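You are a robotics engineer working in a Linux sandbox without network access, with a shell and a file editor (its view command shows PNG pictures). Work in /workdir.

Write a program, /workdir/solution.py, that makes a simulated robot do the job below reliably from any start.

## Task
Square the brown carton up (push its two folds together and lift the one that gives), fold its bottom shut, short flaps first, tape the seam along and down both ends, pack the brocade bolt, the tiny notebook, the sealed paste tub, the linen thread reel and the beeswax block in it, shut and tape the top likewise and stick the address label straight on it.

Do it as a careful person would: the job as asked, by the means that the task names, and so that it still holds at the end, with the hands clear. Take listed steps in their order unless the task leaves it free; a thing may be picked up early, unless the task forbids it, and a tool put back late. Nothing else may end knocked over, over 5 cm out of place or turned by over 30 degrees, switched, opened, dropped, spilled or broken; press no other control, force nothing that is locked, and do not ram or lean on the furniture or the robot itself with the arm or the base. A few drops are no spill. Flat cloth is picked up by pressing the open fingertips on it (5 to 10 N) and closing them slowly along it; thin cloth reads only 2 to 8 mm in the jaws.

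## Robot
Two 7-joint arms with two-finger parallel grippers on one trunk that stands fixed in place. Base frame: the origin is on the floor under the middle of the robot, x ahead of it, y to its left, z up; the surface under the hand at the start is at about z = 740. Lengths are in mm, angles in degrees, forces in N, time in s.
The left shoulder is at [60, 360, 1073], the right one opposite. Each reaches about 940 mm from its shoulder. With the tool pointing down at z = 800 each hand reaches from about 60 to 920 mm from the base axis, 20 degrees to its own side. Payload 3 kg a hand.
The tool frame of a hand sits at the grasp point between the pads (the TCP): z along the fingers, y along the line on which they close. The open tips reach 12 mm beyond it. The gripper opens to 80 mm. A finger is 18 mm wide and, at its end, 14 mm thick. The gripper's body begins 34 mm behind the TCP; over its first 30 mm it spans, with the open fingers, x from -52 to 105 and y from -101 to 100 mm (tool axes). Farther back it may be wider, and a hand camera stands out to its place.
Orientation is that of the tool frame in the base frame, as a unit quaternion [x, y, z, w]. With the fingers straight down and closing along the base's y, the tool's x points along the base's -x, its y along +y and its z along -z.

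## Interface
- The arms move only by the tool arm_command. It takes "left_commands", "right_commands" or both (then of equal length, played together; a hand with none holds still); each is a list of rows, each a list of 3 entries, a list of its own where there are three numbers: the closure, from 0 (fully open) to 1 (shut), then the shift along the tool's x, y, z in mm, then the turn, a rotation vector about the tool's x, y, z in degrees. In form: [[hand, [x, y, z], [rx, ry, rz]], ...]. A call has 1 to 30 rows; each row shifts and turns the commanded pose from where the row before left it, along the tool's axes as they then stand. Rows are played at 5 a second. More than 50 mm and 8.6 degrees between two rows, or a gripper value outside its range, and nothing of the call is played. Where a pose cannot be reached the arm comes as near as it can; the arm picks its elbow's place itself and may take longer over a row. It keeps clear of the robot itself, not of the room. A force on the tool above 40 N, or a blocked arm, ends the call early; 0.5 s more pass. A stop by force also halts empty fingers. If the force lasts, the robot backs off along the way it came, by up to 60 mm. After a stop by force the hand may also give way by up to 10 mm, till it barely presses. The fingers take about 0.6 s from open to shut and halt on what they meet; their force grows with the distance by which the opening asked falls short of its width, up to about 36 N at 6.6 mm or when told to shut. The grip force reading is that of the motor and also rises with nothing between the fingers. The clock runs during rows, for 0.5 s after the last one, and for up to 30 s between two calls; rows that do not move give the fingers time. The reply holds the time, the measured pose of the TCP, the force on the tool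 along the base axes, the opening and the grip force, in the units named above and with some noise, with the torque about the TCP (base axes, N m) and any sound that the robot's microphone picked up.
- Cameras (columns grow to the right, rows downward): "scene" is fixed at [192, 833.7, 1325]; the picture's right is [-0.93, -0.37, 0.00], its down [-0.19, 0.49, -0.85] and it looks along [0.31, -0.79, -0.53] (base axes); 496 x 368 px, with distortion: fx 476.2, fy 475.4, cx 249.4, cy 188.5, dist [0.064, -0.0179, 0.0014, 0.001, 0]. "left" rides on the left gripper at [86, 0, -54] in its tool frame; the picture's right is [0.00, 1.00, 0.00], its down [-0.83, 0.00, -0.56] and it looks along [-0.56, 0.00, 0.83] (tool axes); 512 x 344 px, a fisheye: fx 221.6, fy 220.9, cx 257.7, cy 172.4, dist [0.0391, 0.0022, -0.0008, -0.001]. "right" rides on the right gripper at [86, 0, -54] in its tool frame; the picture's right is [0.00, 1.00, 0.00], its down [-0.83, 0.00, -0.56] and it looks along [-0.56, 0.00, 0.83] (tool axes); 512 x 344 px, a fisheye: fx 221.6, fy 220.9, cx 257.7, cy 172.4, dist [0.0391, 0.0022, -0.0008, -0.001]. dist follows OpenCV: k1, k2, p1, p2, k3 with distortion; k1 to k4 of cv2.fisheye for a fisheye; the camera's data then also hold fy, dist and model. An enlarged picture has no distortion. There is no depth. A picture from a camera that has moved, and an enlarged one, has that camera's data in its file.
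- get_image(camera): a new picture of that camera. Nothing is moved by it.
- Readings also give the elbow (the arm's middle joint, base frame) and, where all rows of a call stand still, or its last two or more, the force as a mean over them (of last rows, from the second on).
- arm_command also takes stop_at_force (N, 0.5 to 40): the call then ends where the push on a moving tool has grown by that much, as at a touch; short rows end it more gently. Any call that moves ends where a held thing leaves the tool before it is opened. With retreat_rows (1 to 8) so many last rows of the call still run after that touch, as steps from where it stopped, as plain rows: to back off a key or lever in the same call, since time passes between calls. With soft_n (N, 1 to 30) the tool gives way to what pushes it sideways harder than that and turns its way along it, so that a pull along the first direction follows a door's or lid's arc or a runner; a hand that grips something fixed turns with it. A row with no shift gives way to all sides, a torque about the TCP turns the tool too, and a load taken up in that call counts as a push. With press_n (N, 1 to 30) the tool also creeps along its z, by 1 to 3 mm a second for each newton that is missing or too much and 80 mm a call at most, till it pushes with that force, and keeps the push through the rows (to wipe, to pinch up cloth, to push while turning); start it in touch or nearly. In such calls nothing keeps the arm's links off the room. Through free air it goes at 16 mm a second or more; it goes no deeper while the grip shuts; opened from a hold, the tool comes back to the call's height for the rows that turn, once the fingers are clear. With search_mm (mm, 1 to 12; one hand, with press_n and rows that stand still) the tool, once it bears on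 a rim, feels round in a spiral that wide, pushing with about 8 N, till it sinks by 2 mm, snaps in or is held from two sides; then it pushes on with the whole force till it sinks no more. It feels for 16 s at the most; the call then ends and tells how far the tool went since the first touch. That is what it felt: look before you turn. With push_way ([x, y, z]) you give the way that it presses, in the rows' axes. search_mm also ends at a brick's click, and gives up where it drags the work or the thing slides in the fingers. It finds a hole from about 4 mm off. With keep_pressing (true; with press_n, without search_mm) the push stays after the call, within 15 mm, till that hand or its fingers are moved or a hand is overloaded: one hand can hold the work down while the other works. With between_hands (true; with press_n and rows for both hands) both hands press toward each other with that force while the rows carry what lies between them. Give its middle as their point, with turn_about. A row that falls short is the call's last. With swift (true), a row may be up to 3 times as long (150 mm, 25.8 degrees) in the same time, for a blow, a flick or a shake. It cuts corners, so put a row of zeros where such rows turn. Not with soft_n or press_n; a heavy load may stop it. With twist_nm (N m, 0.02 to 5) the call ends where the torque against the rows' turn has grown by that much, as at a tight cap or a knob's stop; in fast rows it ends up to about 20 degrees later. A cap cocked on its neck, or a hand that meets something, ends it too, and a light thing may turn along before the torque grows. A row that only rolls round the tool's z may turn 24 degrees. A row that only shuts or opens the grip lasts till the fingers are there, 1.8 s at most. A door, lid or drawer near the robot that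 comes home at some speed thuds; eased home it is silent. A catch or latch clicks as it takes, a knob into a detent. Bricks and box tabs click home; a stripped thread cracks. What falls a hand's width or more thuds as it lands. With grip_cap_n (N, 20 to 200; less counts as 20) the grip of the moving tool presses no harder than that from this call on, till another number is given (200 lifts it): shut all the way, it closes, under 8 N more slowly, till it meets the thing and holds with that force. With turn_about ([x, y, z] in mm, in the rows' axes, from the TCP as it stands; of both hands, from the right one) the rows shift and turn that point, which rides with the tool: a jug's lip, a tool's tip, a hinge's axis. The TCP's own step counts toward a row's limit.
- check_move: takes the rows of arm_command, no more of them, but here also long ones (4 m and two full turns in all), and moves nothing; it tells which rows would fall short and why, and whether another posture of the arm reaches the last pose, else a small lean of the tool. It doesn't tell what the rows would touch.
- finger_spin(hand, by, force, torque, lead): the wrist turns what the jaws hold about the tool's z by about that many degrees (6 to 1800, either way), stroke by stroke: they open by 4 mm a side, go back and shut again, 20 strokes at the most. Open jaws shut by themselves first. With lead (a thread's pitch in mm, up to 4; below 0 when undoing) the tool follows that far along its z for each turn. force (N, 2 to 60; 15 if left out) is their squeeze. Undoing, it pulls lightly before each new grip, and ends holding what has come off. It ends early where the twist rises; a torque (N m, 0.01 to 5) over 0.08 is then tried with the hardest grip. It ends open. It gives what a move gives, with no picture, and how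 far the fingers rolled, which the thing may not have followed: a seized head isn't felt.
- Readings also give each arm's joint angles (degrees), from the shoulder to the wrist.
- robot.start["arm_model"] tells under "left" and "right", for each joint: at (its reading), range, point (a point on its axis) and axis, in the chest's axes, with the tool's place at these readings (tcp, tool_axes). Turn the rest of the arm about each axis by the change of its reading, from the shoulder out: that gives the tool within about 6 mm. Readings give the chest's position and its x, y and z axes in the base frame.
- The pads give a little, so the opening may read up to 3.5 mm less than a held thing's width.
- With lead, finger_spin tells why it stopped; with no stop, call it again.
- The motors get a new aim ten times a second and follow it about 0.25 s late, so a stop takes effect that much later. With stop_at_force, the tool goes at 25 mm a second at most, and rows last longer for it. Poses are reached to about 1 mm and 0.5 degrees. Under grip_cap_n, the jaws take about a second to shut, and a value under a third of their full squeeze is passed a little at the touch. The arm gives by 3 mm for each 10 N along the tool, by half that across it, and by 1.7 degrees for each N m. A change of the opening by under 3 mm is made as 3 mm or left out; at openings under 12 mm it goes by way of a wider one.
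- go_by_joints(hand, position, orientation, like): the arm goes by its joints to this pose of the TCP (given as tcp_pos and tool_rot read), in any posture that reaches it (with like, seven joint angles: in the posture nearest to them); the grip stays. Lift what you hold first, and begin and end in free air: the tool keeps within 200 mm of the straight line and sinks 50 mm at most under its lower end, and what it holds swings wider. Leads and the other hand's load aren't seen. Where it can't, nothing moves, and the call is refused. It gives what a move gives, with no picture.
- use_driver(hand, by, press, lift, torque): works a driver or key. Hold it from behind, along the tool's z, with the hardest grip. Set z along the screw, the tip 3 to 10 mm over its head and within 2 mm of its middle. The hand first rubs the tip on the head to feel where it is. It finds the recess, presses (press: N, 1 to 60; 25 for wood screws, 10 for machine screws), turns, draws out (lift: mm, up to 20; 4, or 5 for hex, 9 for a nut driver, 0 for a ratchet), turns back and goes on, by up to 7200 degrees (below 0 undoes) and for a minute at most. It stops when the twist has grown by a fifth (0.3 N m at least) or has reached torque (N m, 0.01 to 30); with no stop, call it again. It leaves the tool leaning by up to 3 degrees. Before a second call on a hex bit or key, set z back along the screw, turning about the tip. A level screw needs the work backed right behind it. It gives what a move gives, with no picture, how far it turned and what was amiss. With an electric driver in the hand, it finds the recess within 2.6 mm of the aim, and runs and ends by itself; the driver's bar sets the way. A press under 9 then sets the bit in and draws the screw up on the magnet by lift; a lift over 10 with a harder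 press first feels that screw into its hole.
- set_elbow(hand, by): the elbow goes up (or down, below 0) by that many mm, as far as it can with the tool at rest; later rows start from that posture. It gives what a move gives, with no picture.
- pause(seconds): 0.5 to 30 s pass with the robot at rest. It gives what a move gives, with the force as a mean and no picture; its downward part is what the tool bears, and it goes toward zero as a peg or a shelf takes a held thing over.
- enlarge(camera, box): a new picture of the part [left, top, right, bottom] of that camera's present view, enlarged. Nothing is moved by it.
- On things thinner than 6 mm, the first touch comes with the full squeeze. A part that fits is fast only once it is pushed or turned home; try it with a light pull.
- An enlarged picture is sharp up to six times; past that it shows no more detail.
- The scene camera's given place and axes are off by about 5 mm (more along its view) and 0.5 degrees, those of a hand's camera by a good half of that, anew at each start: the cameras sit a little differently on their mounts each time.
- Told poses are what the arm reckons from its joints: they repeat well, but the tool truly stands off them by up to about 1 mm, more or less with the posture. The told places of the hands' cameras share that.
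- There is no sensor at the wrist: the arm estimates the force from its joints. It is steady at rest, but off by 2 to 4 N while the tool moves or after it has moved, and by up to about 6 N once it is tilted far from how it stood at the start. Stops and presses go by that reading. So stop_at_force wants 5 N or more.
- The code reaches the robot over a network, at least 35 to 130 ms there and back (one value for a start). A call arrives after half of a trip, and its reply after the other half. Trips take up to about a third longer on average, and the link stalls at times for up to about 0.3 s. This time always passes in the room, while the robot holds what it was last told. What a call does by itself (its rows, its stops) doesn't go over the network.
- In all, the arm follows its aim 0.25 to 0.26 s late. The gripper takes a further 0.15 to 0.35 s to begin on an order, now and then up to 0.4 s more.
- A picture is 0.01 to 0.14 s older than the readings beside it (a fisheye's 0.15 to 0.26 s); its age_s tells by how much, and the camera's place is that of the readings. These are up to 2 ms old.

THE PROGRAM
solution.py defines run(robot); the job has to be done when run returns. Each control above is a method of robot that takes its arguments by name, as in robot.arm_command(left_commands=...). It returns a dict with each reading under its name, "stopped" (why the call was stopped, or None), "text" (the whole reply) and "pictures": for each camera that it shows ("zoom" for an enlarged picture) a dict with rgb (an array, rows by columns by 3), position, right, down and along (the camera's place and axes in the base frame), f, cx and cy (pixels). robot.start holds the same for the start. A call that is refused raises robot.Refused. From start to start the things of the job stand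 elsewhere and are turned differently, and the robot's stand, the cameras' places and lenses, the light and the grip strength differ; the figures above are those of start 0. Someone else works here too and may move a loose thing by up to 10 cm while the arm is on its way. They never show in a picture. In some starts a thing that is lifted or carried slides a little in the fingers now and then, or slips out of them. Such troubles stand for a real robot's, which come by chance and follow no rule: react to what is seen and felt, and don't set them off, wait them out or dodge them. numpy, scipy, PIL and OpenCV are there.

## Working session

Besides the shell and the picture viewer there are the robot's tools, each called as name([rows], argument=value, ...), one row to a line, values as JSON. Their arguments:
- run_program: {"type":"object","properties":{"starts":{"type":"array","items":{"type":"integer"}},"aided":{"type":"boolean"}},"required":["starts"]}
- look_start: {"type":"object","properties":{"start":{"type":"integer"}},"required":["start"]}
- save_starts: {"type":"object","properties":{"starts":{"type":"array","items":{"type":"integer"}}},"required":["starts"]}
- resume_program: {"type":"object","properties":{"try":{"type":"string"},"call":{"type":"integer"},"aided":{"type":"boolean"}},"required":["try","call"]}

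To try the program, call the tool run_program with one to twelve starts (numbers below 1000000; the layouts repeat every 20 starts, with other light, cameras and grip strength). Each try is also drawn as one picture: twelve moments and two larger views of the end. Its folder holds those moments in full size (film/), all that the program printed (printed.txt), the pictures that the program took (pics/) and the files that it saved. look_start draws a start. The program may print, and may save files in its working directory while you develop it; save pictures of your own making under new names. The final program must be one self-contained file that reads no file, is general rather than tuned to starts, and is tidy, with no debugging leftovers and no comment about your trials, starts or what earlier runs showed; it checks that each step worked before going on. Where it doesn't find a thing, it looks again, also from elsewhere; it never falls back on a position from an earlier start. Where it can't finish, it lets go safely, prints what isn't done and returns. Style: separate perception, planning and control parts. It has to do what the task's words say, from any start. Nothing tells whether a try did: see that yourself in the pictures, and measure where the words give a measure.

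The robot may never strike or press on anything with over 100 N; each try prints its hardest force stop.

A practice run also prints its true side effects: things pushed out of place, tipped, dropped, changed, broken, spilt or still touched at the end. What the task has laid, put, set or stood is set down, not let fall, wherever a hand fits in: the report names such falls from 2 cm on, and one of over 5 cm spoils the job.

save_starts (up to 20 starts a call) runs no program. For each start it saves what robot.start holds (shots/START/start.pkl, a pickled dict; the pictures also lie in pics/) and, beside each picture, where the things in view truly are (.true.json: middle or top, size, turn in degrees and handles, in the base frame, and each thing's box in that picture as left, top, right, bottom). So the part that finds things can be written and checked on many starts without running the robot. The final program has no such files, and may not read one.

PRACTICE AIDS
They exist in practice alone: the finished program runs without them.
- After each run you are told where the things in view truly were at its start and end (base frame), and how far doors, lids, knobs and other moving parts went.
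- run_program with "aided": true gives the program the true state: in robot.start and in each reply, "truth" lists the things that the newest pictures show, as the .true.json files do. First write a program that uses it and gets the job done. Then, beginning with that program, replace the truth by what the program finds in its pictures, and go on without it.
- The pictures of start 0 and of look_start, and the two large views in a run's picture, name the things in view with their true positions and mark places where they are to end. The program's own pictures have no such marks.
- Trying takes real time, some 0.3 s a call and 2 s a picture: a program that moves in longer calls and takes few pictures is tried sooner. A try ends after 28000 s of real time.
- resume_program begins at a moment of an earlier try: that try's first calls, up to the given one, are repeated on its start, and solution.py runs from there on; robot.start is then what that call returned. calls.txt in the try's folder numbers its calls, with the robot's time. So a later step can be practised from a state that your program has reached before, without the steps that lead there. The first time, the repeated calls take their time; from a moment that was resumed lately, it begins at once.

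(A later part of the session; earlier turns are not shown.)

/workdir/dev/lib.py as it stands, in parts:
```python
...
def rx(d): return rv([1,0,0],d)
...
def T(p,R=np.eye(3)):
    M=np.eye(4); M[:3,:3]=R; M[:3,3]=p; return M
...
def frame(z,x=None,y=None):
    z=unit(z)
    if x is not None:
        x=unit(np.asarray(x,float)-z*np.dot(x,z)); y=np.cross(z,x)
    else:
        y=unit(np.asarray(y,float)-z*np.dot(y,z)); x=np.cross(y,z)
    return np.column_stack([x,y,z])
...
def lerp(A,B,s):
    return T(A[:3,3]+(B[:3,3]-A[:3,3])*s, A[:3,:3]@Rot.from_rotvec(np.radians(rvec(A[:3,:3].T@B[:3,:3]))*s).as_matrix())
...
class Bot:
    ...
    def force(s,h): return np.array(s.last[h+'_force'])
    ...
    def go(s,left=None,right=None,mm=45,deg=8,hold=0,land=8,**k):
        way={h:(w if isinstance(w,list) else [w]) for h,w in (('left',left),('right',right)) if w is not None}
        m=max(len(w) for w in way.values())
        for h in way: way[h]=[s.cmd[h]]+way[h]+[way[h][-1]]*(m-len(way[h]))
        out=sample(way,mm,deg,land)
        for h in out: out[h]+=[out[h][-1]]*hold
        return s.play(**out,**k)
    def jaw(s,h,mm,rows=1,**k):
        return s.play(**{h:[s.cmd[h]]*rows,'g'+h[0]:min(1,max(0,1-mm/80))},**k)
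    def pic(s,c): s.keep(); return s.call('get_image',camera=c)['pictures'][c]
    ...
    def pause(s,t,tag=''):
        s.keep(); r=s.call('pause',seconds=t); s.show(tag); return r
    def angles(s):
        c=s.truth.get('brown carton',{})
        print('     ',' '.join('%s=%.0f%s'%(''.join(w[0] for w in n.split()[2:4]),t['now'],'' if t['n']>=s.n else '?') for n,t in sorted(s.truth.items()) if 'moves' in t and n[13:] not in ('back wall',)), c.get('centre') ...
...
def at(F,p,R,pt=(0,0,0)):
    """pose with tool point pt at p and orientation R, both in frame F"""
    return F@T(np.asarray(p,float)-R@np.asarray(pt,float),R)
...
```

```bash
cd /workdir && ls && cat mk.sh
```

```text
dev
mk.sh
pics
runs
shots
solution.py
start0
tools
#!/usr/bin/env python3
import sys,pickle,glob
src=open('/workdir/dev/lib.py').read(); a=sys.argv[1:]
if a[0]=='-r':
    d=glob.glob('/workdir/runs/'+(a[1] if '_' in a[1] else '%03d_*'%int(a[1])))[0]; n=int(a[2]); a=a[3:]
    log=pickle.load(open(d+'/state.pkl','rb')); log={k:v for k,v in log.items() if k<=n}
    src=src.replace('RESUME=None#R','RESUME=(%d,%r)'%(n,pickle.dumps(log))); print('resume',d,n)
open('/workdir/solution.py','w').write(src+''.join(open(f).read() for f in a))
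```

```bash
cd /workdir && cat dev/lib.py && cat dev/sq.py && cat dev/e12.py
```

```text
import math, time, pickle
import numpy as np
import cv2
from scipy.spatial.transform import Rotation as Rot

def rv(axis, deg):
    a=np.asarray(axis,float); return Rot.from_rotvec(a/np.linalg.norm(a)*math.radians(deg)).as_matrix()
def rz(d): return rv([0,0,1],d)
def ry(d): return rv([0,1,0],d)
def rx(d): return rv([1,0,0],d)
def V(*a): return np.array(a,float)
def unit(v): v=np.asarray(v,float); return v/np.linalg.norm(v)
DOWN=np.diag([-1.,1.,-1.])
def T(p,R=np.eye(3)):
    M=np.eye(4); M[:3,:3]=R; M[:3,3]=p; return M
def inv(M):
    R=M[:3,:3]; return T(-R.T@M[:3,3],R.T)
def ap(M,p): return np.asarray(p,float)@M[:3,:3].T+M[:3,3]
def frame(z,x=None,y=None):
    z=unit(z)
    if x is not None:
        x=unit(np.asarray(x,float)-z*np.dot(x,z)); y=np.cross(z,x)
    else:
        y=unit(np.asarray(y,float)-z*np.dot(y,z)); x=np.cross(y,z)
    return np.column_stack([x,y,z])
def rvec(R): return np.degrees(Rot.from_matrix(R).as_rotvec())
def lerp(A,B,s):
    return T(A[:3,3]+(B[:3,3]-A[:3,3])*s, A[:3,:3]@Rot.from_rotvec(np.radians(rvec(A[:3,:3].T@B[:3,:3]))*s).as_matrix())
def nsteps(A,B,mm,deg):
    return max(1,math.ceil(np.linalg.norm(B[:3,3]-A[:3,3])/mm-1e-6),math.ceil(np.linalg.norm(rvec(A[:3,:3].T@B[:3,:3]))/deg-1e-6))
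np.set_printoptions(precision=1,suppress=True,linewidth=200)
H=('left','right')
RESUME=None#R
def sample(way,mm,deg,land=8,acc=14):
    ws=list(way.values()); m=len(ws[0])-1
    D=[np.array([w[i+1][:3,3]-w[i][:3,3] for w in ws]) for i in range(m)]
    L=[max(np.linalg.norm(D[i],axis=1).max(),max(np.linalg.norm(rvec(w[i][:3,:3].T@w[i+1][:3,:3])) for w in ws)*mm/deg,1e-3) for i in range(m)]
    v=[acc]+[min(mm,acc/max(1e-3,np.linalg.norm(D[i+1]/L[i+1]-D[i]/L[i],axis=1).max())) for i in range(m-1)]+[land]
    for i in range(m-1,0,-1): v[i]=min(v[i],math.sqrt(v[i+1]**2+2*acc*L[i]))
    out={h:[] for h in way}
    for i in range(m):
        x=np.linspace(0,L[i],41); c=(x[1:]+x[:-1])/2
        sp=np.minimum(mm,np.minimum(np.sqrt(v[i]**2+2*acc*c),np.sqrt((v[i+1]*.5)**2+2*acc*.6*(L[i]-c)) if i==m-1 else np.sqrt(v[i+1]**2+2*acc*(L[i]-c))))
        t=np.concatenate([[0],np.cumsum(np.diff(x)/sp)]); n=max(1,math.ceil(t[-1]-1e-3))
        for f in np.interp(np.arange(1,n+1)/n*t[-1],t,x)/L[i]:
            for h,w in way.items(): out[h].append(lerp(w[i],w[i+1],f))
    return out
class Bot:
    def __init__(s,robot):
        s.r=robot; s.last=robot.start; s.truth={}; s.cmd={}; s.grip={}; s.n=0
        s.note(robot.start)
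        for h in H:
            s.cmd[h]=s.pose(h); o=s.last[h+'_opening']
            s.grip[h]=0.0 if o>78 else 1.0
        s.strict=True; s.log={}; s.mem={}; s.t0=time.time()
        if RESUME:
            s.n,s.log=RESUME[0],pickle.loads(RESUME[1]); cmd,grip,mem=s.log[s.n]
            s.cmd={h:np.array(v) for h,v in cmd.items()}; s.grip=dict(grip); s.mem=pickle.loads(mem)
            for t in s.truth.values(): t['n']=s.n
    def keep(s):
        s.log[s.n]=({h:v.tolist() for h,v in s.cmd.items()},dict(s.grip),pickle.dumps(s.mem))
    def note(s,r):
        if 'left_tcp_pos' in r: s.last=r
        if 'truth' in r:
            tr=r['truth']
            if isinstance(tr,dict): tr=tr.get('things',tr)
            for t in tr:
                t=dict(t); t['n']=getattr(s,'n',0); s.truth[t['name']]=t
        return r
    def call(s,name,**k):
        s.n+=1
        return s.note(getattr(s.r,name)(**k))
    def pose(s,h): return T(s.last[h+'_tcp_pos'],Rot.from_quat(s.last[h+'_tool_rot']).as_matrix())
    def force(s,h): return np.array(s.last[h+'_force'])
    def show(s,tag=''):
        o='#%d %s t=%.0f'%(s.n,tag,s.last['clock'])
        for h in H:
            o+=' |%s e(%.0f %.0f %.0f) F(%.0f %.0f %.0f) o%.0f'%(h[0].upper(),*(s.pose(h)[:3,3]-s.cmd[h][:3,3]),*s.force(h),s.last[h+'_opening'])
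        if s.last.get('stopped'): o+=' STOP:'+str(s.last['stopped'])
        print(o+s.odd())
    def odd(s):
        o=[l for l in s.last['text'].split('\n') if l.strip() and l.split(':')[0] not in s.last or l.lower().startswith(('sound','heard'))]
        o=[l for l in o if not l.startswith(('truth','pictures','Picture'))]
        return (' >> '+' / '.join(o)[:330]) if o else ''
    def play(s,left=None,right=None,gl=None,gr=None,tag='',quiet=False,**opt):
        paths={h:list(p) for h,p in (('left',left),('right',right)) if p is not None}
        n=max(len(p) for p in paths.values())
        g={'left':gl,'right':gr}
        for h in paths:
            paths[h]+= [paths[h][-1]]*(n-len(paths[h]))
            if g[h] is None: g[h]=s.grip[h]
            if np.isscalar(g[h]): g[h]=[g[h]]*n
        for i in range(0,n,30):
            k={}; s.keep()
            for h,p in paths.items():
                rows=[]; A=s.cmd[h]
                for j in range(i,min(n,i+30)):
                    D=inv(A)@p[j]; rows.append([float(g[h][j]),D[:3,3].tolist(),rvec(D[:3,:3]).tolist()]); A=p[j]
                k[h+'_commands']=rows; s.cmd[h]=A; s.grip[h]=float(rows[-1][0])
            r=s.call('arm_command',**k,**opt)
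            off=[h for h in paths if np.linalg.norm(s.pose(h)[:3,3]-s.cmd[h][:3,3])>5+.5*np.linalg.norm(s.force(h)) and not opt and not r['stopped']]
            if not quiet or r['stopped'] or off or s.odd(): s.show(tag)
            for h in off: print('   short',h,np.round(r[h+'_joint angles'])); s.cmd[h]=s.pose(h)
            if s.strict and (off or r['stopped'] and 'stop_at_force' not in opt): raise SystemExit
            if r['stopped'] or 'press_n' in opt or 'soft_n' in opt:
                for h in paths: s.cmd[h]=s.pose(h)
                if r['stopped']: return r
        return r
    def go(s,left=None,right=None,mm=45,deg=8,hold=0,land=8,**k):
        way={h:(w if isinstance(w,list) else [w]) for h,w in (('left',left),('right',right)) if w is not None}
        m=max(len(w) for w in way.values())
        for h in way: way[h]=[s.cmd[h]]+way[h]+[way[h][-1]]*(m-len(way[h]))
        out=sample(way,mm,deg,land)
        for h in out: out[h]+=[out[h][-1]]*hold
        return s.play(**out,**k)
    def jaw(s,h,mm,rows=1,**k):
        return s.play(**{h:[s.cmd[h]]*rows,'g'+h[0]:min(1,max(0,1-mm/80))},**k)
    def pic(s,c): s.keep(); return s.call('get_image',camera=c)['pictures'][c]
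    def zoom(s,c,box): s.keep(); return s.call('enlarge',camera=c,box=[int(b) for b in box])['pictures']['zoom']
    def pause(s,t,tag=''):
        s.keep(); r=s.call('pause',seconds=t); s.show(tag); return r
    def angles(s):
        c=s.truth.get('brown carton',{})
        print('     ',' '.join('%s=%.0f%s'%(''.join(w[0] for w in n.split()[2:4]),t['now'],'' if t['n']>=s.n else '?') for n,t in sorted(s.truth.items()) if 'moves' in t and n[13:] not in ('back wall',)), c.get('centre'),c.get('yaw'),c.get('tilt'))
def project(c,P):
    d=np.asarray(P,float)-c['position']; x,y,z=d@c['right'],d@c['down'],d@c['along']
    k=c.get('dist'); m=c.get('model')
    if m=='fisheye':
        r=np.hypot(x,y)+1e-9; th=np.arctan2(r,z); td=th*(1+k[0]*th**2+k[1]*th**4+k[2]*th**6+k[3]*th**8); a,b=x/r*td,y/r*td
    else:
        a,b=x/z,y/z
        if k is not None:
            r2=a*a+b*b; g=1+k[0]*r2+k[1]*r2**2+k[4]*r2**3
            a,b=a*g+2*k[2]*a*b+k[3]*(r2+2*a*a), b*g+k[2]*(r2+2*b*b)+2*k[3]*a*b
    return np.stack([c['f']*a+c['cx'],c.get('fy',c['f'])*b+c['cy']],-1)
def zoom_at(b,cam,P,half):
    c=b.pic(cam) if cam!='scene' or not hasattr(b,'scene') else b.scene
    if cam=='scene': b.scene=c
    u,v=project(c,P); r=half*c['f']/np.linalg.norm(np.asarray(P)-c['position'])
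    hh,ww=c['rgb'].shape[:2]
    return b.zoom(cam,[max(0,u-r),max(0,v-r*.7),min(ww,u+r),min(hh,v+r*.7)])
CAM=T([86,0,-54],np.column_stack([[0,1,0],[-0.8278,0,-0.561],[-0.561,0,0.8278]]))
def look_pose(target,dist,direction,xhint,off=15):
    """tool pose whose camera sees target along direction, `off` degrees above the picture's middle"""
    d=unit(direction); R=frame(d,x=xhint)@ry(34.1-off)
    return T(np.asarray(target)-d*dist-R@CAM[:3,3],R)
def carton_frame(b):
    t=b.truth['brown carton']; return T([t['centre'][0],t['centre'][1],740],rz(t['yaw']))

def at(F,p,R,pt=(0,0,0)):
    """pose with tool point pt at p and orientation R, both in frame F"""
    return F@T(np.asarray(p,float)-R@np.asarray(pt,float),R)
def sind(a): return math.sin(math.radians(a))
def cosd(a): return math.cos(math.radians(a))
def run(robot):
    b=Bot(robot)
    try: main(b)
    except SystemExit: pass
    except Exception:
        import traceback; print(traceback.format_exc()[-900:])
    b.keep(); pickle.dump(b.log,open('state.pkl','wb')); print('real %.0f s, began at %.0f'%(time.time()-b.t0,b.t0%10000))
import os
START=int(os.getcwd().split('start')[-1])
RL=frame([0,0,-1],x=[-1,0,0]); RR=frame([0,0,-1],x=[1,0,0]); RD=frame([0,0,-1],x=[0,-1,0])
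def wall(b): return max((t for n,t in b.truth.items() if n in('brown carton left wall','brown carton right wall')),key=lambda t:t['n'])['now']
def square(b,over=130,mid=70):
    C=carton_frame(b)
    def L(d,z=1.5): return at(C,[-110+d,0,z+3],RL,[-9,0,9])
    def Rr(a,d,dz=2.5):
        P=V(110+150*cosd(a)+3*sind(a),0,3+150*sind(a)-3*cosd(a)); dg=unit(P-V(-110,0,0))
        return at(C,P-d*dg+V(0,0,dz),RR,[-9,0,9])
    b.go(left=[L(-15,100),L(-8,4),L(-3)],right=[Rr(2,-15,100),Rr(2,-8,5),Rr(2,-3)],gl=1,gr=1,hold=1,quiet=True)
    b.go(left=[L(d) for d in (2.5,2.5,11,11,7,5,4,4,4)],right=[Rr(a,d) for a,d in ((2,2.5),(5.5,2.5),(5.5,11),(11,11),(16,7),(20,5),(26,4),(32,4),(38,4))],mm=8,quiet=True)
    if wall(b)<10: print('not open'); return None
    b.go(left=L(0),right=[Rr(a,d) for a,d in ((28,2),(18,0),(12,-8))],quiet=True)
    a0=wall(b)
    def Lb(a):
        p=ry(-max(0,a-49))@V(43,0,54.5)-V(43,0,54.5); return L(p[0],1.5+p[2])
    def Vh(a,d,dz): return at(C,[110+150*cosd(a)+3*sind(a)-d,0,6+150*sind(a)+dz],ry(12)@RD,[0,-40,-5])
    b.go(right=[Vh(a0,-8,70),Vh(a0,-8,3)],gr=0,quiet=True)
    A=list(range(20,101,5))
    b.go(left=[L(0)]+[Lb(a) for a in A],right=[Vh(a0,2,3)]+[Vh(a,2,np.interp(a,[40,60],[3,-1])) for a in A],hold=1); b.angles()
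    if wall(b)<90: return None
    def O(a): return Vh(a,2,-1)
    b.go(left=[T(C[:3,0]*-25+V(0,0,25))@b.cmd['left'],at(C,[-330,0,250],RL)],quiet=True)
    b.go(right=[O(a) for a in range(105,over+1,5)],hold=25,quiet=True)
    b.go(right=[O(a) for a in range(over-5,89,-5)]+[T(C[:3,0]*30+V(0,0,8))@O(90),T(C[:3,0]*60+V(0,0,60))@O(90)],hold=2,mm=25,quiet=True); b.pic('scene'); b.angles()
    return C
def gun_frame(b):
    t=b.truth['red tape gun']; return T([t['centre'][0],t['centre'][1],775],rz(t['yaw']))
def roll(b,F0,h0,F1,h1,lift,off,psi,gap=30,tilt=75,sq=4):
    """F: table frames under the box centre (x along length); h centre heights; top goes toward +y"""
    def B(s,dz=0): return lerp(F0,F1,s)@T([0,0,h0+(h1-h0)*s+dz],rx(-90*s))
    def hand(side,k,d,up=0):
        return T([0,0,up])@at(k,[side*(113-d),off[0],off[1]],rx(psi)@ry(tilt*side)@(RL if side>0 else RR),[9,0,12])
    def both(ks): return dict(left=[hand(-1,*k) for k in ks],right=[hand(1,*k) for k in ks])
    g=1-gap/80
    b.go(**{h:[at(F0,[side*230,0,310],ry(45*side)@RD),hand(side,B(0),-60,130),hand(side,B(0),-28)] for h,side in zip(H,(-1,1))},gl=g,gr=g,hold=1,quiet=True)
    b.go(**both([(B(0),sq)]),mm=10,hold=2); b.pic('scene'); b.angles()
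    b.go(**both([(B(0,lift*.5),sq),(B(.3,lift),sq),(B(.7,lift*.7),sq),(B(1,20),sq)]),hold=1,mm=30,deg=7); b.pic('scene'); b.angles()
    b.go(**both([(B(1,0),sq)]),mm=20,hold=1)
    b.go(**both([(B(1),-15,0),(B(1),-60,20),(B(1),-100,150)]),quiet=True); b.pic('scene'); b.angles()
    b.go(**{h:[at(F1,[side*230,0,330],ry(45*side)@RD)] for h,side in zip(H,(-1,1))},quiet=True)
def short_flaps(b,S,rim):
    def hand(side,x,h): return at(S,[side*x,-15,rim+h],RD,[0,0,12])
    def both(w): return dict(left=[hand(-1,*p) for p in w],right=[hand(1,*p) for p in w])
    b.go(**both([(195,110),(185,52)]),gl=0,gr=0,hold=1,quiet=True)
    b.go(**both([(165,52),(135,48),(119,35)]),mm=12,hold=1); b.pic('scene'); b.angles()
    for h in (5,-10,-20,-28):
        b.go(**both([(119,h)]),mm=12,hold=2); b.angles()
        if b.force('left')[2]>24: break
    b.go(**both([(119,110)]),mm=25,hold=1,quiet=True); b.pic('scene'); b.angles()
def main(b):
    b.pic('scene')
    F=square(b)
    if F is None or wall(b)<50: return
    F=carton_frame(b); a=wall(b)
    S=T([F[0,3]-10,F[1,3]-55,740],rz(-90)); b.mem['S']=S
    roll(b,F@T([55*cosd(a),0,0]),78,S,125.5,75,(-20,47),35)
    short_flaps(b,S,176)
```

```bash
cd /workdir && ls runs/027_start8 runs/027_start8/pics runs/027_start8/film && cat runs/027_start8/printed.txt && cat runs/027_start8/calls.txt | cut -c1-150 | tail -12 && cat dev/kin.py && cat shots/8/pics/000_scene.true.json | head -c 5000
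```

```text
runs/027_start8:
calls.txt
film
film.png
pics
printed.txt
solution.py
state.pkl

runs/027_start8/film:
00_0s.png
01_0s.png
02_14s.png
03_22s.png
04_28s.png
05_40s.png
06_43s.png
07_51s.png
08_59s.png
09_62s.png
10_69s.png
11_69s.png

runs/027_start8/pics:
000_left.json
000_left.png
000_right.json
000_right.png
000_scene.json
000_scene.png
001_scene.json
001_scene.png
015_scene.json
015_scene.png
020_scene.json
020_scene.png
022_scene.json
022_scene.png
025_scene.json
025_scene.png
030_scene.json
030_scene.png
037_scene.json
037_scene.png
#6  t=19 |L e(-0 5 -1) F(-2 13 0) o0 |R e(3 -5 2) F(0 -12 6) o80
      bb=0 bt=0 fb=0? ft=0? lb=0 lt=0 lw=102 rb=-0 [555.0, 100.0, 742.0] -85.0 0
      bb=0 bt=0 fb=0? ft=0? lb=0? lt=-0? lw=85 rb=-0 rt=-0 rw=85 [552.0, 117.0, 742.0] -85.0 0
#14  t=43 |L e(-0 5 -1) F(-0 12 0) o30 |R e(2 -5 -1) F(2 -9 1) o30
      bb=0 bt=0? fb=0? ft=0? lb=-0 lt=-0 lw=88 rb=-0 rt=-0 rw=88 [553.0, 116.0, 742.0] -84.0 0
#16  t=47 |L e(0 5 -1) F(1 10 2) o30 |R e(2 -5 -1) F(1 -9 -2) o30
      bb=0 bt=0 fb=0 ft=0? lb=-0 lt=-0 lw=90 rb=-0 rt=-0? rw=89? [467.0, 63.0, 885.0] -90.0 90
#18  t=49 |L e(1 5 0) F(1 11 2) o30 |R e(2 -4 1) F(2 -8 4) o30
      bb=0 bt=-0? fb=0 ft=0? lb=-0 lt=-0 lw=89 rb=-0 rt=-0? rw=89? [467.0, 64.0, 866.0] -90.0 90
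#23  t=62 |L e(-0 2 0) F(1 5 2) o79 |R e(1 -2 -0) F(-1 -3 1) o79
      bb=0 bt=-0? fb=0 ft=1 lb=52 lt=-0 lw=90 rb=52 rt=-0? rw=89? [467.0, 62.0, 866.0] -90.0 90
#25  t=63 |L e(0 -1 2) F(1 -3 6) o80 |R e(1 2 2) F(-0 4 5) o80
      bb=0 bt=-0? fb=0 ft=0 lb=80 lt=-0 lw=90 rb=80 rt=-0? rw=89? [467.0, 62.0, 866.0] -90.0 90
#26  t=64 |L e(0 -2 3) F(0 -2 6) o80 |R e(0 2 2) F(1 4 4) o80
      bb=0 bt=-0? fb=0 ft=0 lb=100 lt=-0 lw=90 rb=100 rt=-0? rw=89? [467.0, 62.0, 866.0] -90.0 90
#27  t=66 |L e(0 -1 3) F(1 0 7) o80 |R e(1 1 3) F(1 1 5) o80
      bb=0 bt=-0? fb=0 ft=0 lb=116 lt=-0 lw=90 rb=116 rt=-0? rw=89? [467.0, 62.0, 866.0] -90.0 90
#28  t=67 |L e(0 -1 2) F(1 -0 6) o80 |R e(0 1 2) F(-0 2 6) o80
      bb=0 bt=-0? fb=0 ft=0 lb=126 lt=-0 lw=90 rb=126 rt=-0? rw=89? [467.0, 62.0, 866.0] -90.0 90
      bb=0 bt=-0? fb=0 ft=1 lb=66 lt=-0 lw=89 rb=66 rt=-0? rw=89? [467.0, 63.0, 866.0] -90.0 90
real 168 s, began at 5611
19 51.0 s arm_command
20 51.1 s get_image
21 55.9 s arm_command
22 59.1 s arm_command
23 61.5 s arm_command
24 61.6 s get_image
25 63.1 s arm_command
26 64.5 s arm_command
27 65.9 s arm_command
28 67.1 s arm_command
29 69.3 s arm_command
30 69.4 s get_image

class Arm:
    def __init__(s,start,h):
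        m=start['arm_model'][h]; C=T(start['chest position'],np.array(start['chest axes']).T)
        s.q0=np.array(m['at']); s.lo,s.hi=np.array(m['range']).T
        s.p=ap(C,m['point']); s.a=np.array(m['axis'])@C[:3,:3].T; s.a/=np.linalg.norm(s.a,axis=1)[:,None]
        R=Rot.from_matrix(np.array(m['tool_axes']).T).as_matrix()
        s.T0=C@T(m['tcp'],R)
        s.K=np.array([[[0,-a[2],a[1]],[a[2],0,-a[0]],[-a[1],a[0],0]] for a in s.a]); s.K2=s.K@s.K
    def fk(s,q):
        d=np.radians(q-s.q0); Rs=np.eye(3)+np.sin(d)[:,None,None]*s.K+(1-np.cos(d))[:,None,None]*s.K2
        R=np.eye(3); t=np.zeros(3); P=np.zeros((7,3)); A=np.zeros((7,3))
        for i in range(7):
            P[i]=R@s.p[i]+t; A[i]=R@s.a[i]; t=t+R@(s.p[i]-Rs[i]@s.p[i]); R=R@Rs[i]
        return T(t,R)@s.T0,P,A
    def ik(s,G,q,it=25,pull=.05):
        q=np.array(q,float); mid=(s.lo+s.hi)/2; half=(s.hi-s.lo)/2
        for k in range(it):
            M,P,A=s.fk(q)
            e=np.concatenate([(G[:3,3]-M[:3,3])/300,Rot.from_matrix(G[:3,:3]@M[:3,:3].T).as_rotvec()])
            if k>3 and np.abs(e).max()<1e-3: break
            J=np.vstack([np.cross(A,M[:3,3]-P).T/300,A.T])
            x=(q-mid)/half; w=1/(1+ (np.abs(x)/.9)**12*3)
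            Jw=J*w; Ji=(Jw.T@np.linalg.inv(Jw@Jw.T+1e-4*np.eye(6)))*w[:,None]
            n=-pull*x**5*(k<3)*3; dq=Ji@(e-J@n)+n
            q=np.clip(q+np.degrees(dq/max(1,np.abs(dq).max()/.25)),s.lo,s.hi)
        M,P,A=s.fk(q)
        return q,np.linalg.norm(G[:3,3]-M[:3,3])+5*np.linalg.norm(rvec(G[:3,:3]@M[:3,:3].T))
    def follow(s,q,way):
        """worst error and least margin to the joint limits along poses"""
        A=s.fk(np.array(q,float))[0]; err=0; mar=(999,0)
        for B in way:
            n=nsteps(A,B,50,10)
            for i in range(1,n+1):
                q,e=s.ik(lerp(A,B,i/n),q); err=max(err,e); m=np.minimum(q-s.lo,s.hi-q); mar=min(mar,(m.min(),int(m.argmin())+1))
            A=B
        return q,err,mar
{"time_s": 0.0, "things": [{"name": "brown carton", "centre": [559.0, 103.0, 742.0], "size": [220.0, 101.0, 4.0], "yaw": -85.0, "tilt": 0, "foot_top_z": [740.0, 743.0], "box": [215, 243, 313, 276]}, {"name": "brocade bolt", "centre": [663.0, 420.0, 758.0], "size": [46.0, 150.0, 24.0], "yaw": -89.0, "tilt": 0, "foot_top_z": [746.0, 770.0], "box": [56, 256, 133, 304]}, {"name": "brown carton inside", "top": [514.0, 99.0, 818.0], "size": [208.0, 138.0], "yaw": -85.0}, {"name": "tiny notebook", "centre": [707.0, 324.0, 755.0], "size": [54.0, 78.0, 18.0], "yaw": -95.0, "tilt": 0, "foot_top_z": [746.0, 764.0], "box": [104, 239, 154, 270]}, {"name": "sealed paste tub", "centre": [602.0, 326.0, 765.0], "size": [48.0, 48.0, 38.0], "yaw": -91.0, "tilt": 0, "foot_top_z": [746.0, 784.0], "box": [151, 250, 181, 283]}, {"name": "linen thread reel", "centre": [496.0, 323.0, 765.0], "size": [36.0, 36.0, 38.0], "yaw": -91.0, "tilt": 0, "foot_top_z": [746.0, 784.0], "box": [200, 270, 225, 304]}, {"name": "beeswax block", "centre": [523.0, 418.0, 756.0], "size": [50.0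, 34.0, 20.0], "yaw": -83.0, "tilt": 0, "foot_top_z": [746.0, 766.0], "box": [128, 294, 171, 328]}, {"name": "address label", "centre": [614.0, -414.0, 821.0], "size": [76.0, 100.0, 0.0], "yaw": -95.0, "tilt": 0, "foot_top_z": [820.0, 822.0], "box": [359, 153, 407, 163]}, {"name": "brown carton back bottom flap", "centre": [482.0, -54.0, 751.0], "handles": [[455.0, -92.0, 751.0]], "moves": "turns", "axis": [0.08, -1.0, 0.0], "pivot": [520.0, -51.0, 751.0], "now": 0.0, "shut_open": [90.0, 0.0], "box": [310, 212, 393, 253]}, {"name": "brown carton right bottom flap", "centre": [489.0, -89.0, 744.0], "handles": [[457.0, -67.0, 744.0]], "moves": "turns", "axis": [-0.08, 1.0, -0.03], "pivot": [527.0, -85.0, 744.0], "now": -0.0, "shut_open": [90.0, 0.0], "box": [359, 224, 389, 245]}, {"name": "brown carton back wall", "centre": [571.0, -47.0, 751.0], "moves": "turns", "axis": [-1.0, -0.08, 0.0], "pivot": [579.0, -156.0, 749.0], "now": 178.0, "shut_open": [90.0, 0.0], "box": [265, 203, 361, 243]}, {"name": "goods board", "centre": [597.0, 376.0, 743.0], "size": [220.0, 340.0, 6.0], "yaw": -91.0, "tilt": 0, "foot_top_z": [740.0, 746.0], "box": [21, 240, 272, 376]}, {"name": "brown carton front bottom flap", "centre": [470.0, 96.0, 742.0], "handles": [[438.0, 129.0, 742.0]], "moves": "turns", "axis": [-0.08, 1.0, 0.0], "pivot": [508.0, 99.0, 742.0], "now": 0.0, "shut_open": [90.0, 0.0], "box": [263, 245, 362, 289]}, {"name": "brown carton back top flap", "centre": [659.0, -40.0, 751.0], "handles": [[689.0, -37.0, 751.0]], "moves": "turns", "axis": [-0.08, 1.0, 0.0], "pivot": [621.0, -43.0, 751.0], "now": 0.0, "shut_open": [90.0, 0.0], "box": [237, 197, 319, 230]}, {"name": "brown carton left bottom flap", "centre": [471.0, 131.0, 748.0], "handles": [[443.0, 105.0, 749.0]], "moves":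 "turns", "axis": [0.08, -1.0, 0.03], "pivot": [509.0, 134.0, 748.0], "now": 0.0, "shut_open": [90.0, 0.0], "box": [262, 242, 343, 286]}, {"name": "brown carton left wall", "centre": [556.0, 138.0, 748.0], "moves": "turns", "axis": [-1.0, -0.08, 0.0], "pivot": [562.0, 63.0, 749.0], "now": 2.0, "shut_open": [90.0, 0.0], "box": [217, 230, 307, 272]}]}
```

```bash
cd /workdir
cat > dev/e13.py <<'E'
def main(b):
    S=b.mem['S']; rim=176
    def hand(side,x,h): return at(S,[side*x,-15,rim+h],RD,[0,0,12])
    b.go(left=hand(-1,119,-30),right=hand(1,119,-30),hold=25,quiet=True); b.angles()
    b.go(left=[hand(-1,119,110),hand(-1,330,160)],right=[hand(1,119,110),at(S,[0,-76.5,rim+130],RR)],quiet=True); b.pic('scene'); b.angles()
    def G(F,dz): return at(F,[0,-76.5,rim+58+dz],RR)
    b.go(right=G(S,0),gr=.55,quiet=True); b.jaw('right',0,rows=1)
    B=T([520,S[1,3]-20,740]); b.mem['B']=B
    b.go(right=[G(S,12)]+[G(lerp(S,B,s),12) for s in np.linspace(.1,1,10)]+[G(B,0)],deg=6,hold=1); b.pic('scene'); b.angles()
    b.jaw('right',30,quiet=True)
    def lh(side,y,h): return at(B,[0,side*y,rim+h],rx(-20*side)@frame([0,0,-1],x=[0,side,0]),[-9,0,12])
    def both(w): return dict(left=[lh(1,*p) for p in w],right=[lh(-1,*p) for p in w])
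    b.go(right=G(B,60),quiet=True)
    b.go(**both([(130,130),(95,58)]),gl=0,gr=0,quiet=True); b.pic('scene'); b.angles()
    for p in ((72,58),(62,56),(52,50),(44,36),(42,15),(42,2)):
        b.go(**both([p]),mm=10,hold=2); b.angles()
        if np.linalg.norm(b.force('left'))>25: break
    b.pic('scene'); b.angles()
    b.pause(5)
    b.go(**both([(42,60),(110,130)]),mm=20,quiet=True); b.pic('scene'); b.angles()
E
./mk.sh -r 027_start8 28 dev/sq.py dev/e13.py; python3 - <<'E'
import numpy as np
exec(open('/workdir/dev/lib.py').read())
for side in (1,-1): print(rx(-20*side)@frame([0,0,-1],x=[0,side,0]))
E
```

```text
resume /workdir/runs/027_start8 28
[[ 0.   1.   0. ]
 [ 0.9  0.  -0.3]
 [-0.3  0.  -0.9]]
[[ 0.  -1.   0. ]
 [-0.9  0.   0.3]
 [-0.3  0.  -0.9]]
```

resume_program(try="027_start8", call=28, aided=true)

```text
start 8: the program ran to its end; ended at 98 s after 14 calls; force stops 1, the hardest at 40 N; side effects: kit carton back bottom is still touched; kit carton front bottom is still touched; picture: runs/028_start8/film.png
truly, at the start (base frame, mm): brown carton middle [559.0, 103.0, 742.0], turned -85.0 degrees; brocade bolt middle [663.0, 420.0, 758.0], turned -89.0 degrees; brown carton inside top [514.0, 99.0, 818.0], turned -85.0 degrees; tiny notebook middle [707.0, 324.0, 755.0], turned -95.0 degrees; sealed paste tub middle [602.0, 326.0, 765.0], turned -91.0 degrees; linen thread reel middle [496.0, 323.0, 765.0], turned -91.0 degrees; beeswax block middle [523.0, 418.0, 756.0], turned -83.0 degrees; address label middle [614.0, -414.0, 821.0], turned -95.0 degrees; brown carton back bottom flap middle [482.0, -54.0, 751.0], turned to 0.0 degrees (shut 90.0, open 0.0); brown carton right bottom flap middle [489.0, -89.0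, 744.0], turned to -0.0 degrees (shut 90.0, open 0.0); brown carton back wall middle [571.0, -47.0, 751.0], turned to 178.0 degrees (shut 90.0, open 0.0); goods board middle [597.0, 376.0, 743.0], turned -91.0 degrees; brown carton front bottom flap middle [470.0, 96.0, 742.0], turned to 0.0 degrees (shut 90.0, open 0.0); brown carton back top flap middle [659.0, -40.0, 751.0], turned to 0.0 degrees (shut 90.0, open 0.0); brown carton left bottom flap middle [471.0, 131.0, 748.0], turned to 0.0 degrees (shut 90.0, open 0.0); brown carton left wall middle [556.0, 138.0, 748.0], turned to 2.0 degrees (shut 90.0, open 0.0)
truly, at the end (base frame, mm): brown carton middle [525.0, -35.0, 866.0], turned 0.0 degrees; brocade bolt middle [663.0, 420.0, 758.0], turned -89.0 degrees; brown carton inside top [525.0, 42.0, 911.0], turned 0.0 degrees; tiny notebook middle [707.0, 324.0, 755.0], turned -95.0 degrees; sealed paste tub middle [602.0, 326.0, 765.0], turned -91.0 degrees; linen thread reel middle [496.0, 323.0, 765.0], turned -91.0 degrees; beeswax block middle [523.0, 418.0, 756.0], turned -83.0 degrees; address label middle [614.0, -414.0, 821.0], turned -95.0 degrees; brown carton front bottom flap middle [525.0, -27.0, 955.0], turned to 11.3 degrees (shut 90.0, open 0.0); brown carton back bottom flap middle [525.0, 111.0, 955.0], turned to 11.4 degrees (shut 90.0, open 0.0); brown carton back wall middle [525.0, 119.0, 866.0], turned to 90.1 degrees (shut 90.0, open 0.0); brown carton left bottom flap middle [450.0, 42.0, 922.0], turned to 76.2 degrees (shut 90.0, open 0.0); brown carton left wall middle [413.0, 42.0, 866.0], turned to 89.9 degrees (shut 90.0, open 0.0); brown carton front top flap middle [525.0, -34.0, 778.0], turned to 0.7 degrees (shut 90.0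, open 0.0); brown carton back top flap middle [525.0, 118.0, 778.0], turned to 0.6 degrees (shut 90.0, open 0.0); brown carton left top flap middle [413.0, 42.0, 782.0], turned to -0.0 degrees (shut 90.0, open 0.0)
truly, parts that move: brown carton back bottom flap turns from 90 (shut) to 0 (open) degrees: 0 at the start, 0 to 11.8 on the way, 11.4 at the end; brown carton right bottom flap turns from 90 (shut) to 0 (open) degrees: -0 at the start, -0 to 129 on the way, 76 at the end; brown carton back wall turns from 90 (shut) to 0 (open) degrees: 178 at the start, 48 to 178 on the way, 90.1 at the end; brown carton front bottom flap turns from 90 (shut) to 0 (open) degrees: 0 at the start, -0.1 to 11.9 on the way, 11.3 at the end; brown carton back top flap turns from 90 (shut) to 0 (open) degrees: 0 at the start, 0 to 0.6 on the way, 0.6 at the end; brown carton left bottom flap turns from 90 (shut) to 0 (open) degrees: 0 at the start, 0 to 129.2 on the way, 76.2 at the end; brown carton left wall turns from 90 (shut) to 0 (open) degrees: 2 at the start, 2 to 132 on the way, 89.9 at the end; brown carton left top flap turns from 90 (shut) to 0 (open) degrees: 0 at the start, 0 to 0 on the way, -0 at the end
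      bb=0 fb=0 ft=0 lb=129 lt=-0 lw=90 rb=129 [467.0, 62.0, 866.0] -90.0 90
      bb=0 fb=0 ft=1 lb=76 lt=-0 lw=89 rb=76 [466.0, 63.0, 866.0] -90.0 90
#33  t=80 |L e(-0 0 0) F(0 -0 1) o80 |R e(1 0 0) F(-0 1 2) o3
#34  t=86 |L e(-0 0 0) F(0 -0 0) o80 |R e(0 -0 0) F(-0 1 1) o3
      bb=0 bt=0 fb=-0 ft=1 lb=76 lt=-0 lw=87 rb=76? [520.0, -34.0, 867.0] 0.0 90
      bb=0 bt=0 fb=0 ft=1 lb=76 lt=-0 lw=87 rb=76? [520.0, -34.0, 866.0] 0.0 90
#40  t=95 |L e(-0 0 1) F(1 4 1) o80 |R e(1 -0 0) F(-0 -4 0) o80
      bb=6 bt=0 fb=7 ft=1 lb=76 lt=-0 lw=89 rb=76? [522.0, -35.0, 866.0] 0.0 90
#41  t=96 |L e(1 5 2) F(0 15 4) o80 |R e(2 -5 1) F(0 -13 3) o80
      bb=12 bt=0 fb=12 ft=1 lb=76 lt=-0 lw=90 rb=76? [525.0, -35.0, 866.0] 0.0 90
#42  t=98 |L e(4 16 6) F(1 5 2) o80 |R e(5 -16 4) F(-0 -5 2) o80 STOP:stopped in row 4 (left hand): the force on the tool passed its limit at 40 N (the readings are from after the stop); the commanded pose is now the measured one
real 55 s, began at 6173
```

```bash
cd /workdir
cat > dev/e14.py <<'E'
def main(b):
    S=b.mem['S']; rim=176
    def hand(side,x,h): return at(S,[side*x,-15,rim+h],RD,[0,0,12])
    for x,h in ((119,-36),(123,-36),(127,-36),(131,-36),(134,-36),(137,-36)):
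        b.go(left=hand(-1,x,h),right=hand(1,x,h),mm=8,hold=1); b.angles()
        if np.linalg.norm(b.force('left'))>20: break
    b.pause(5)
    b.go(left=[hand(-1,119,-20),hand(-1,119,110)],right=[hand(1,119,-20),hand(1,119,110)],quiet=True); b.pic('scene'); b.angles()
E
./mk.sh -r 027_start8 28 dev/sq.py dev/e14.py
```

```text
resume /workdir/runs/027_start8 28
```

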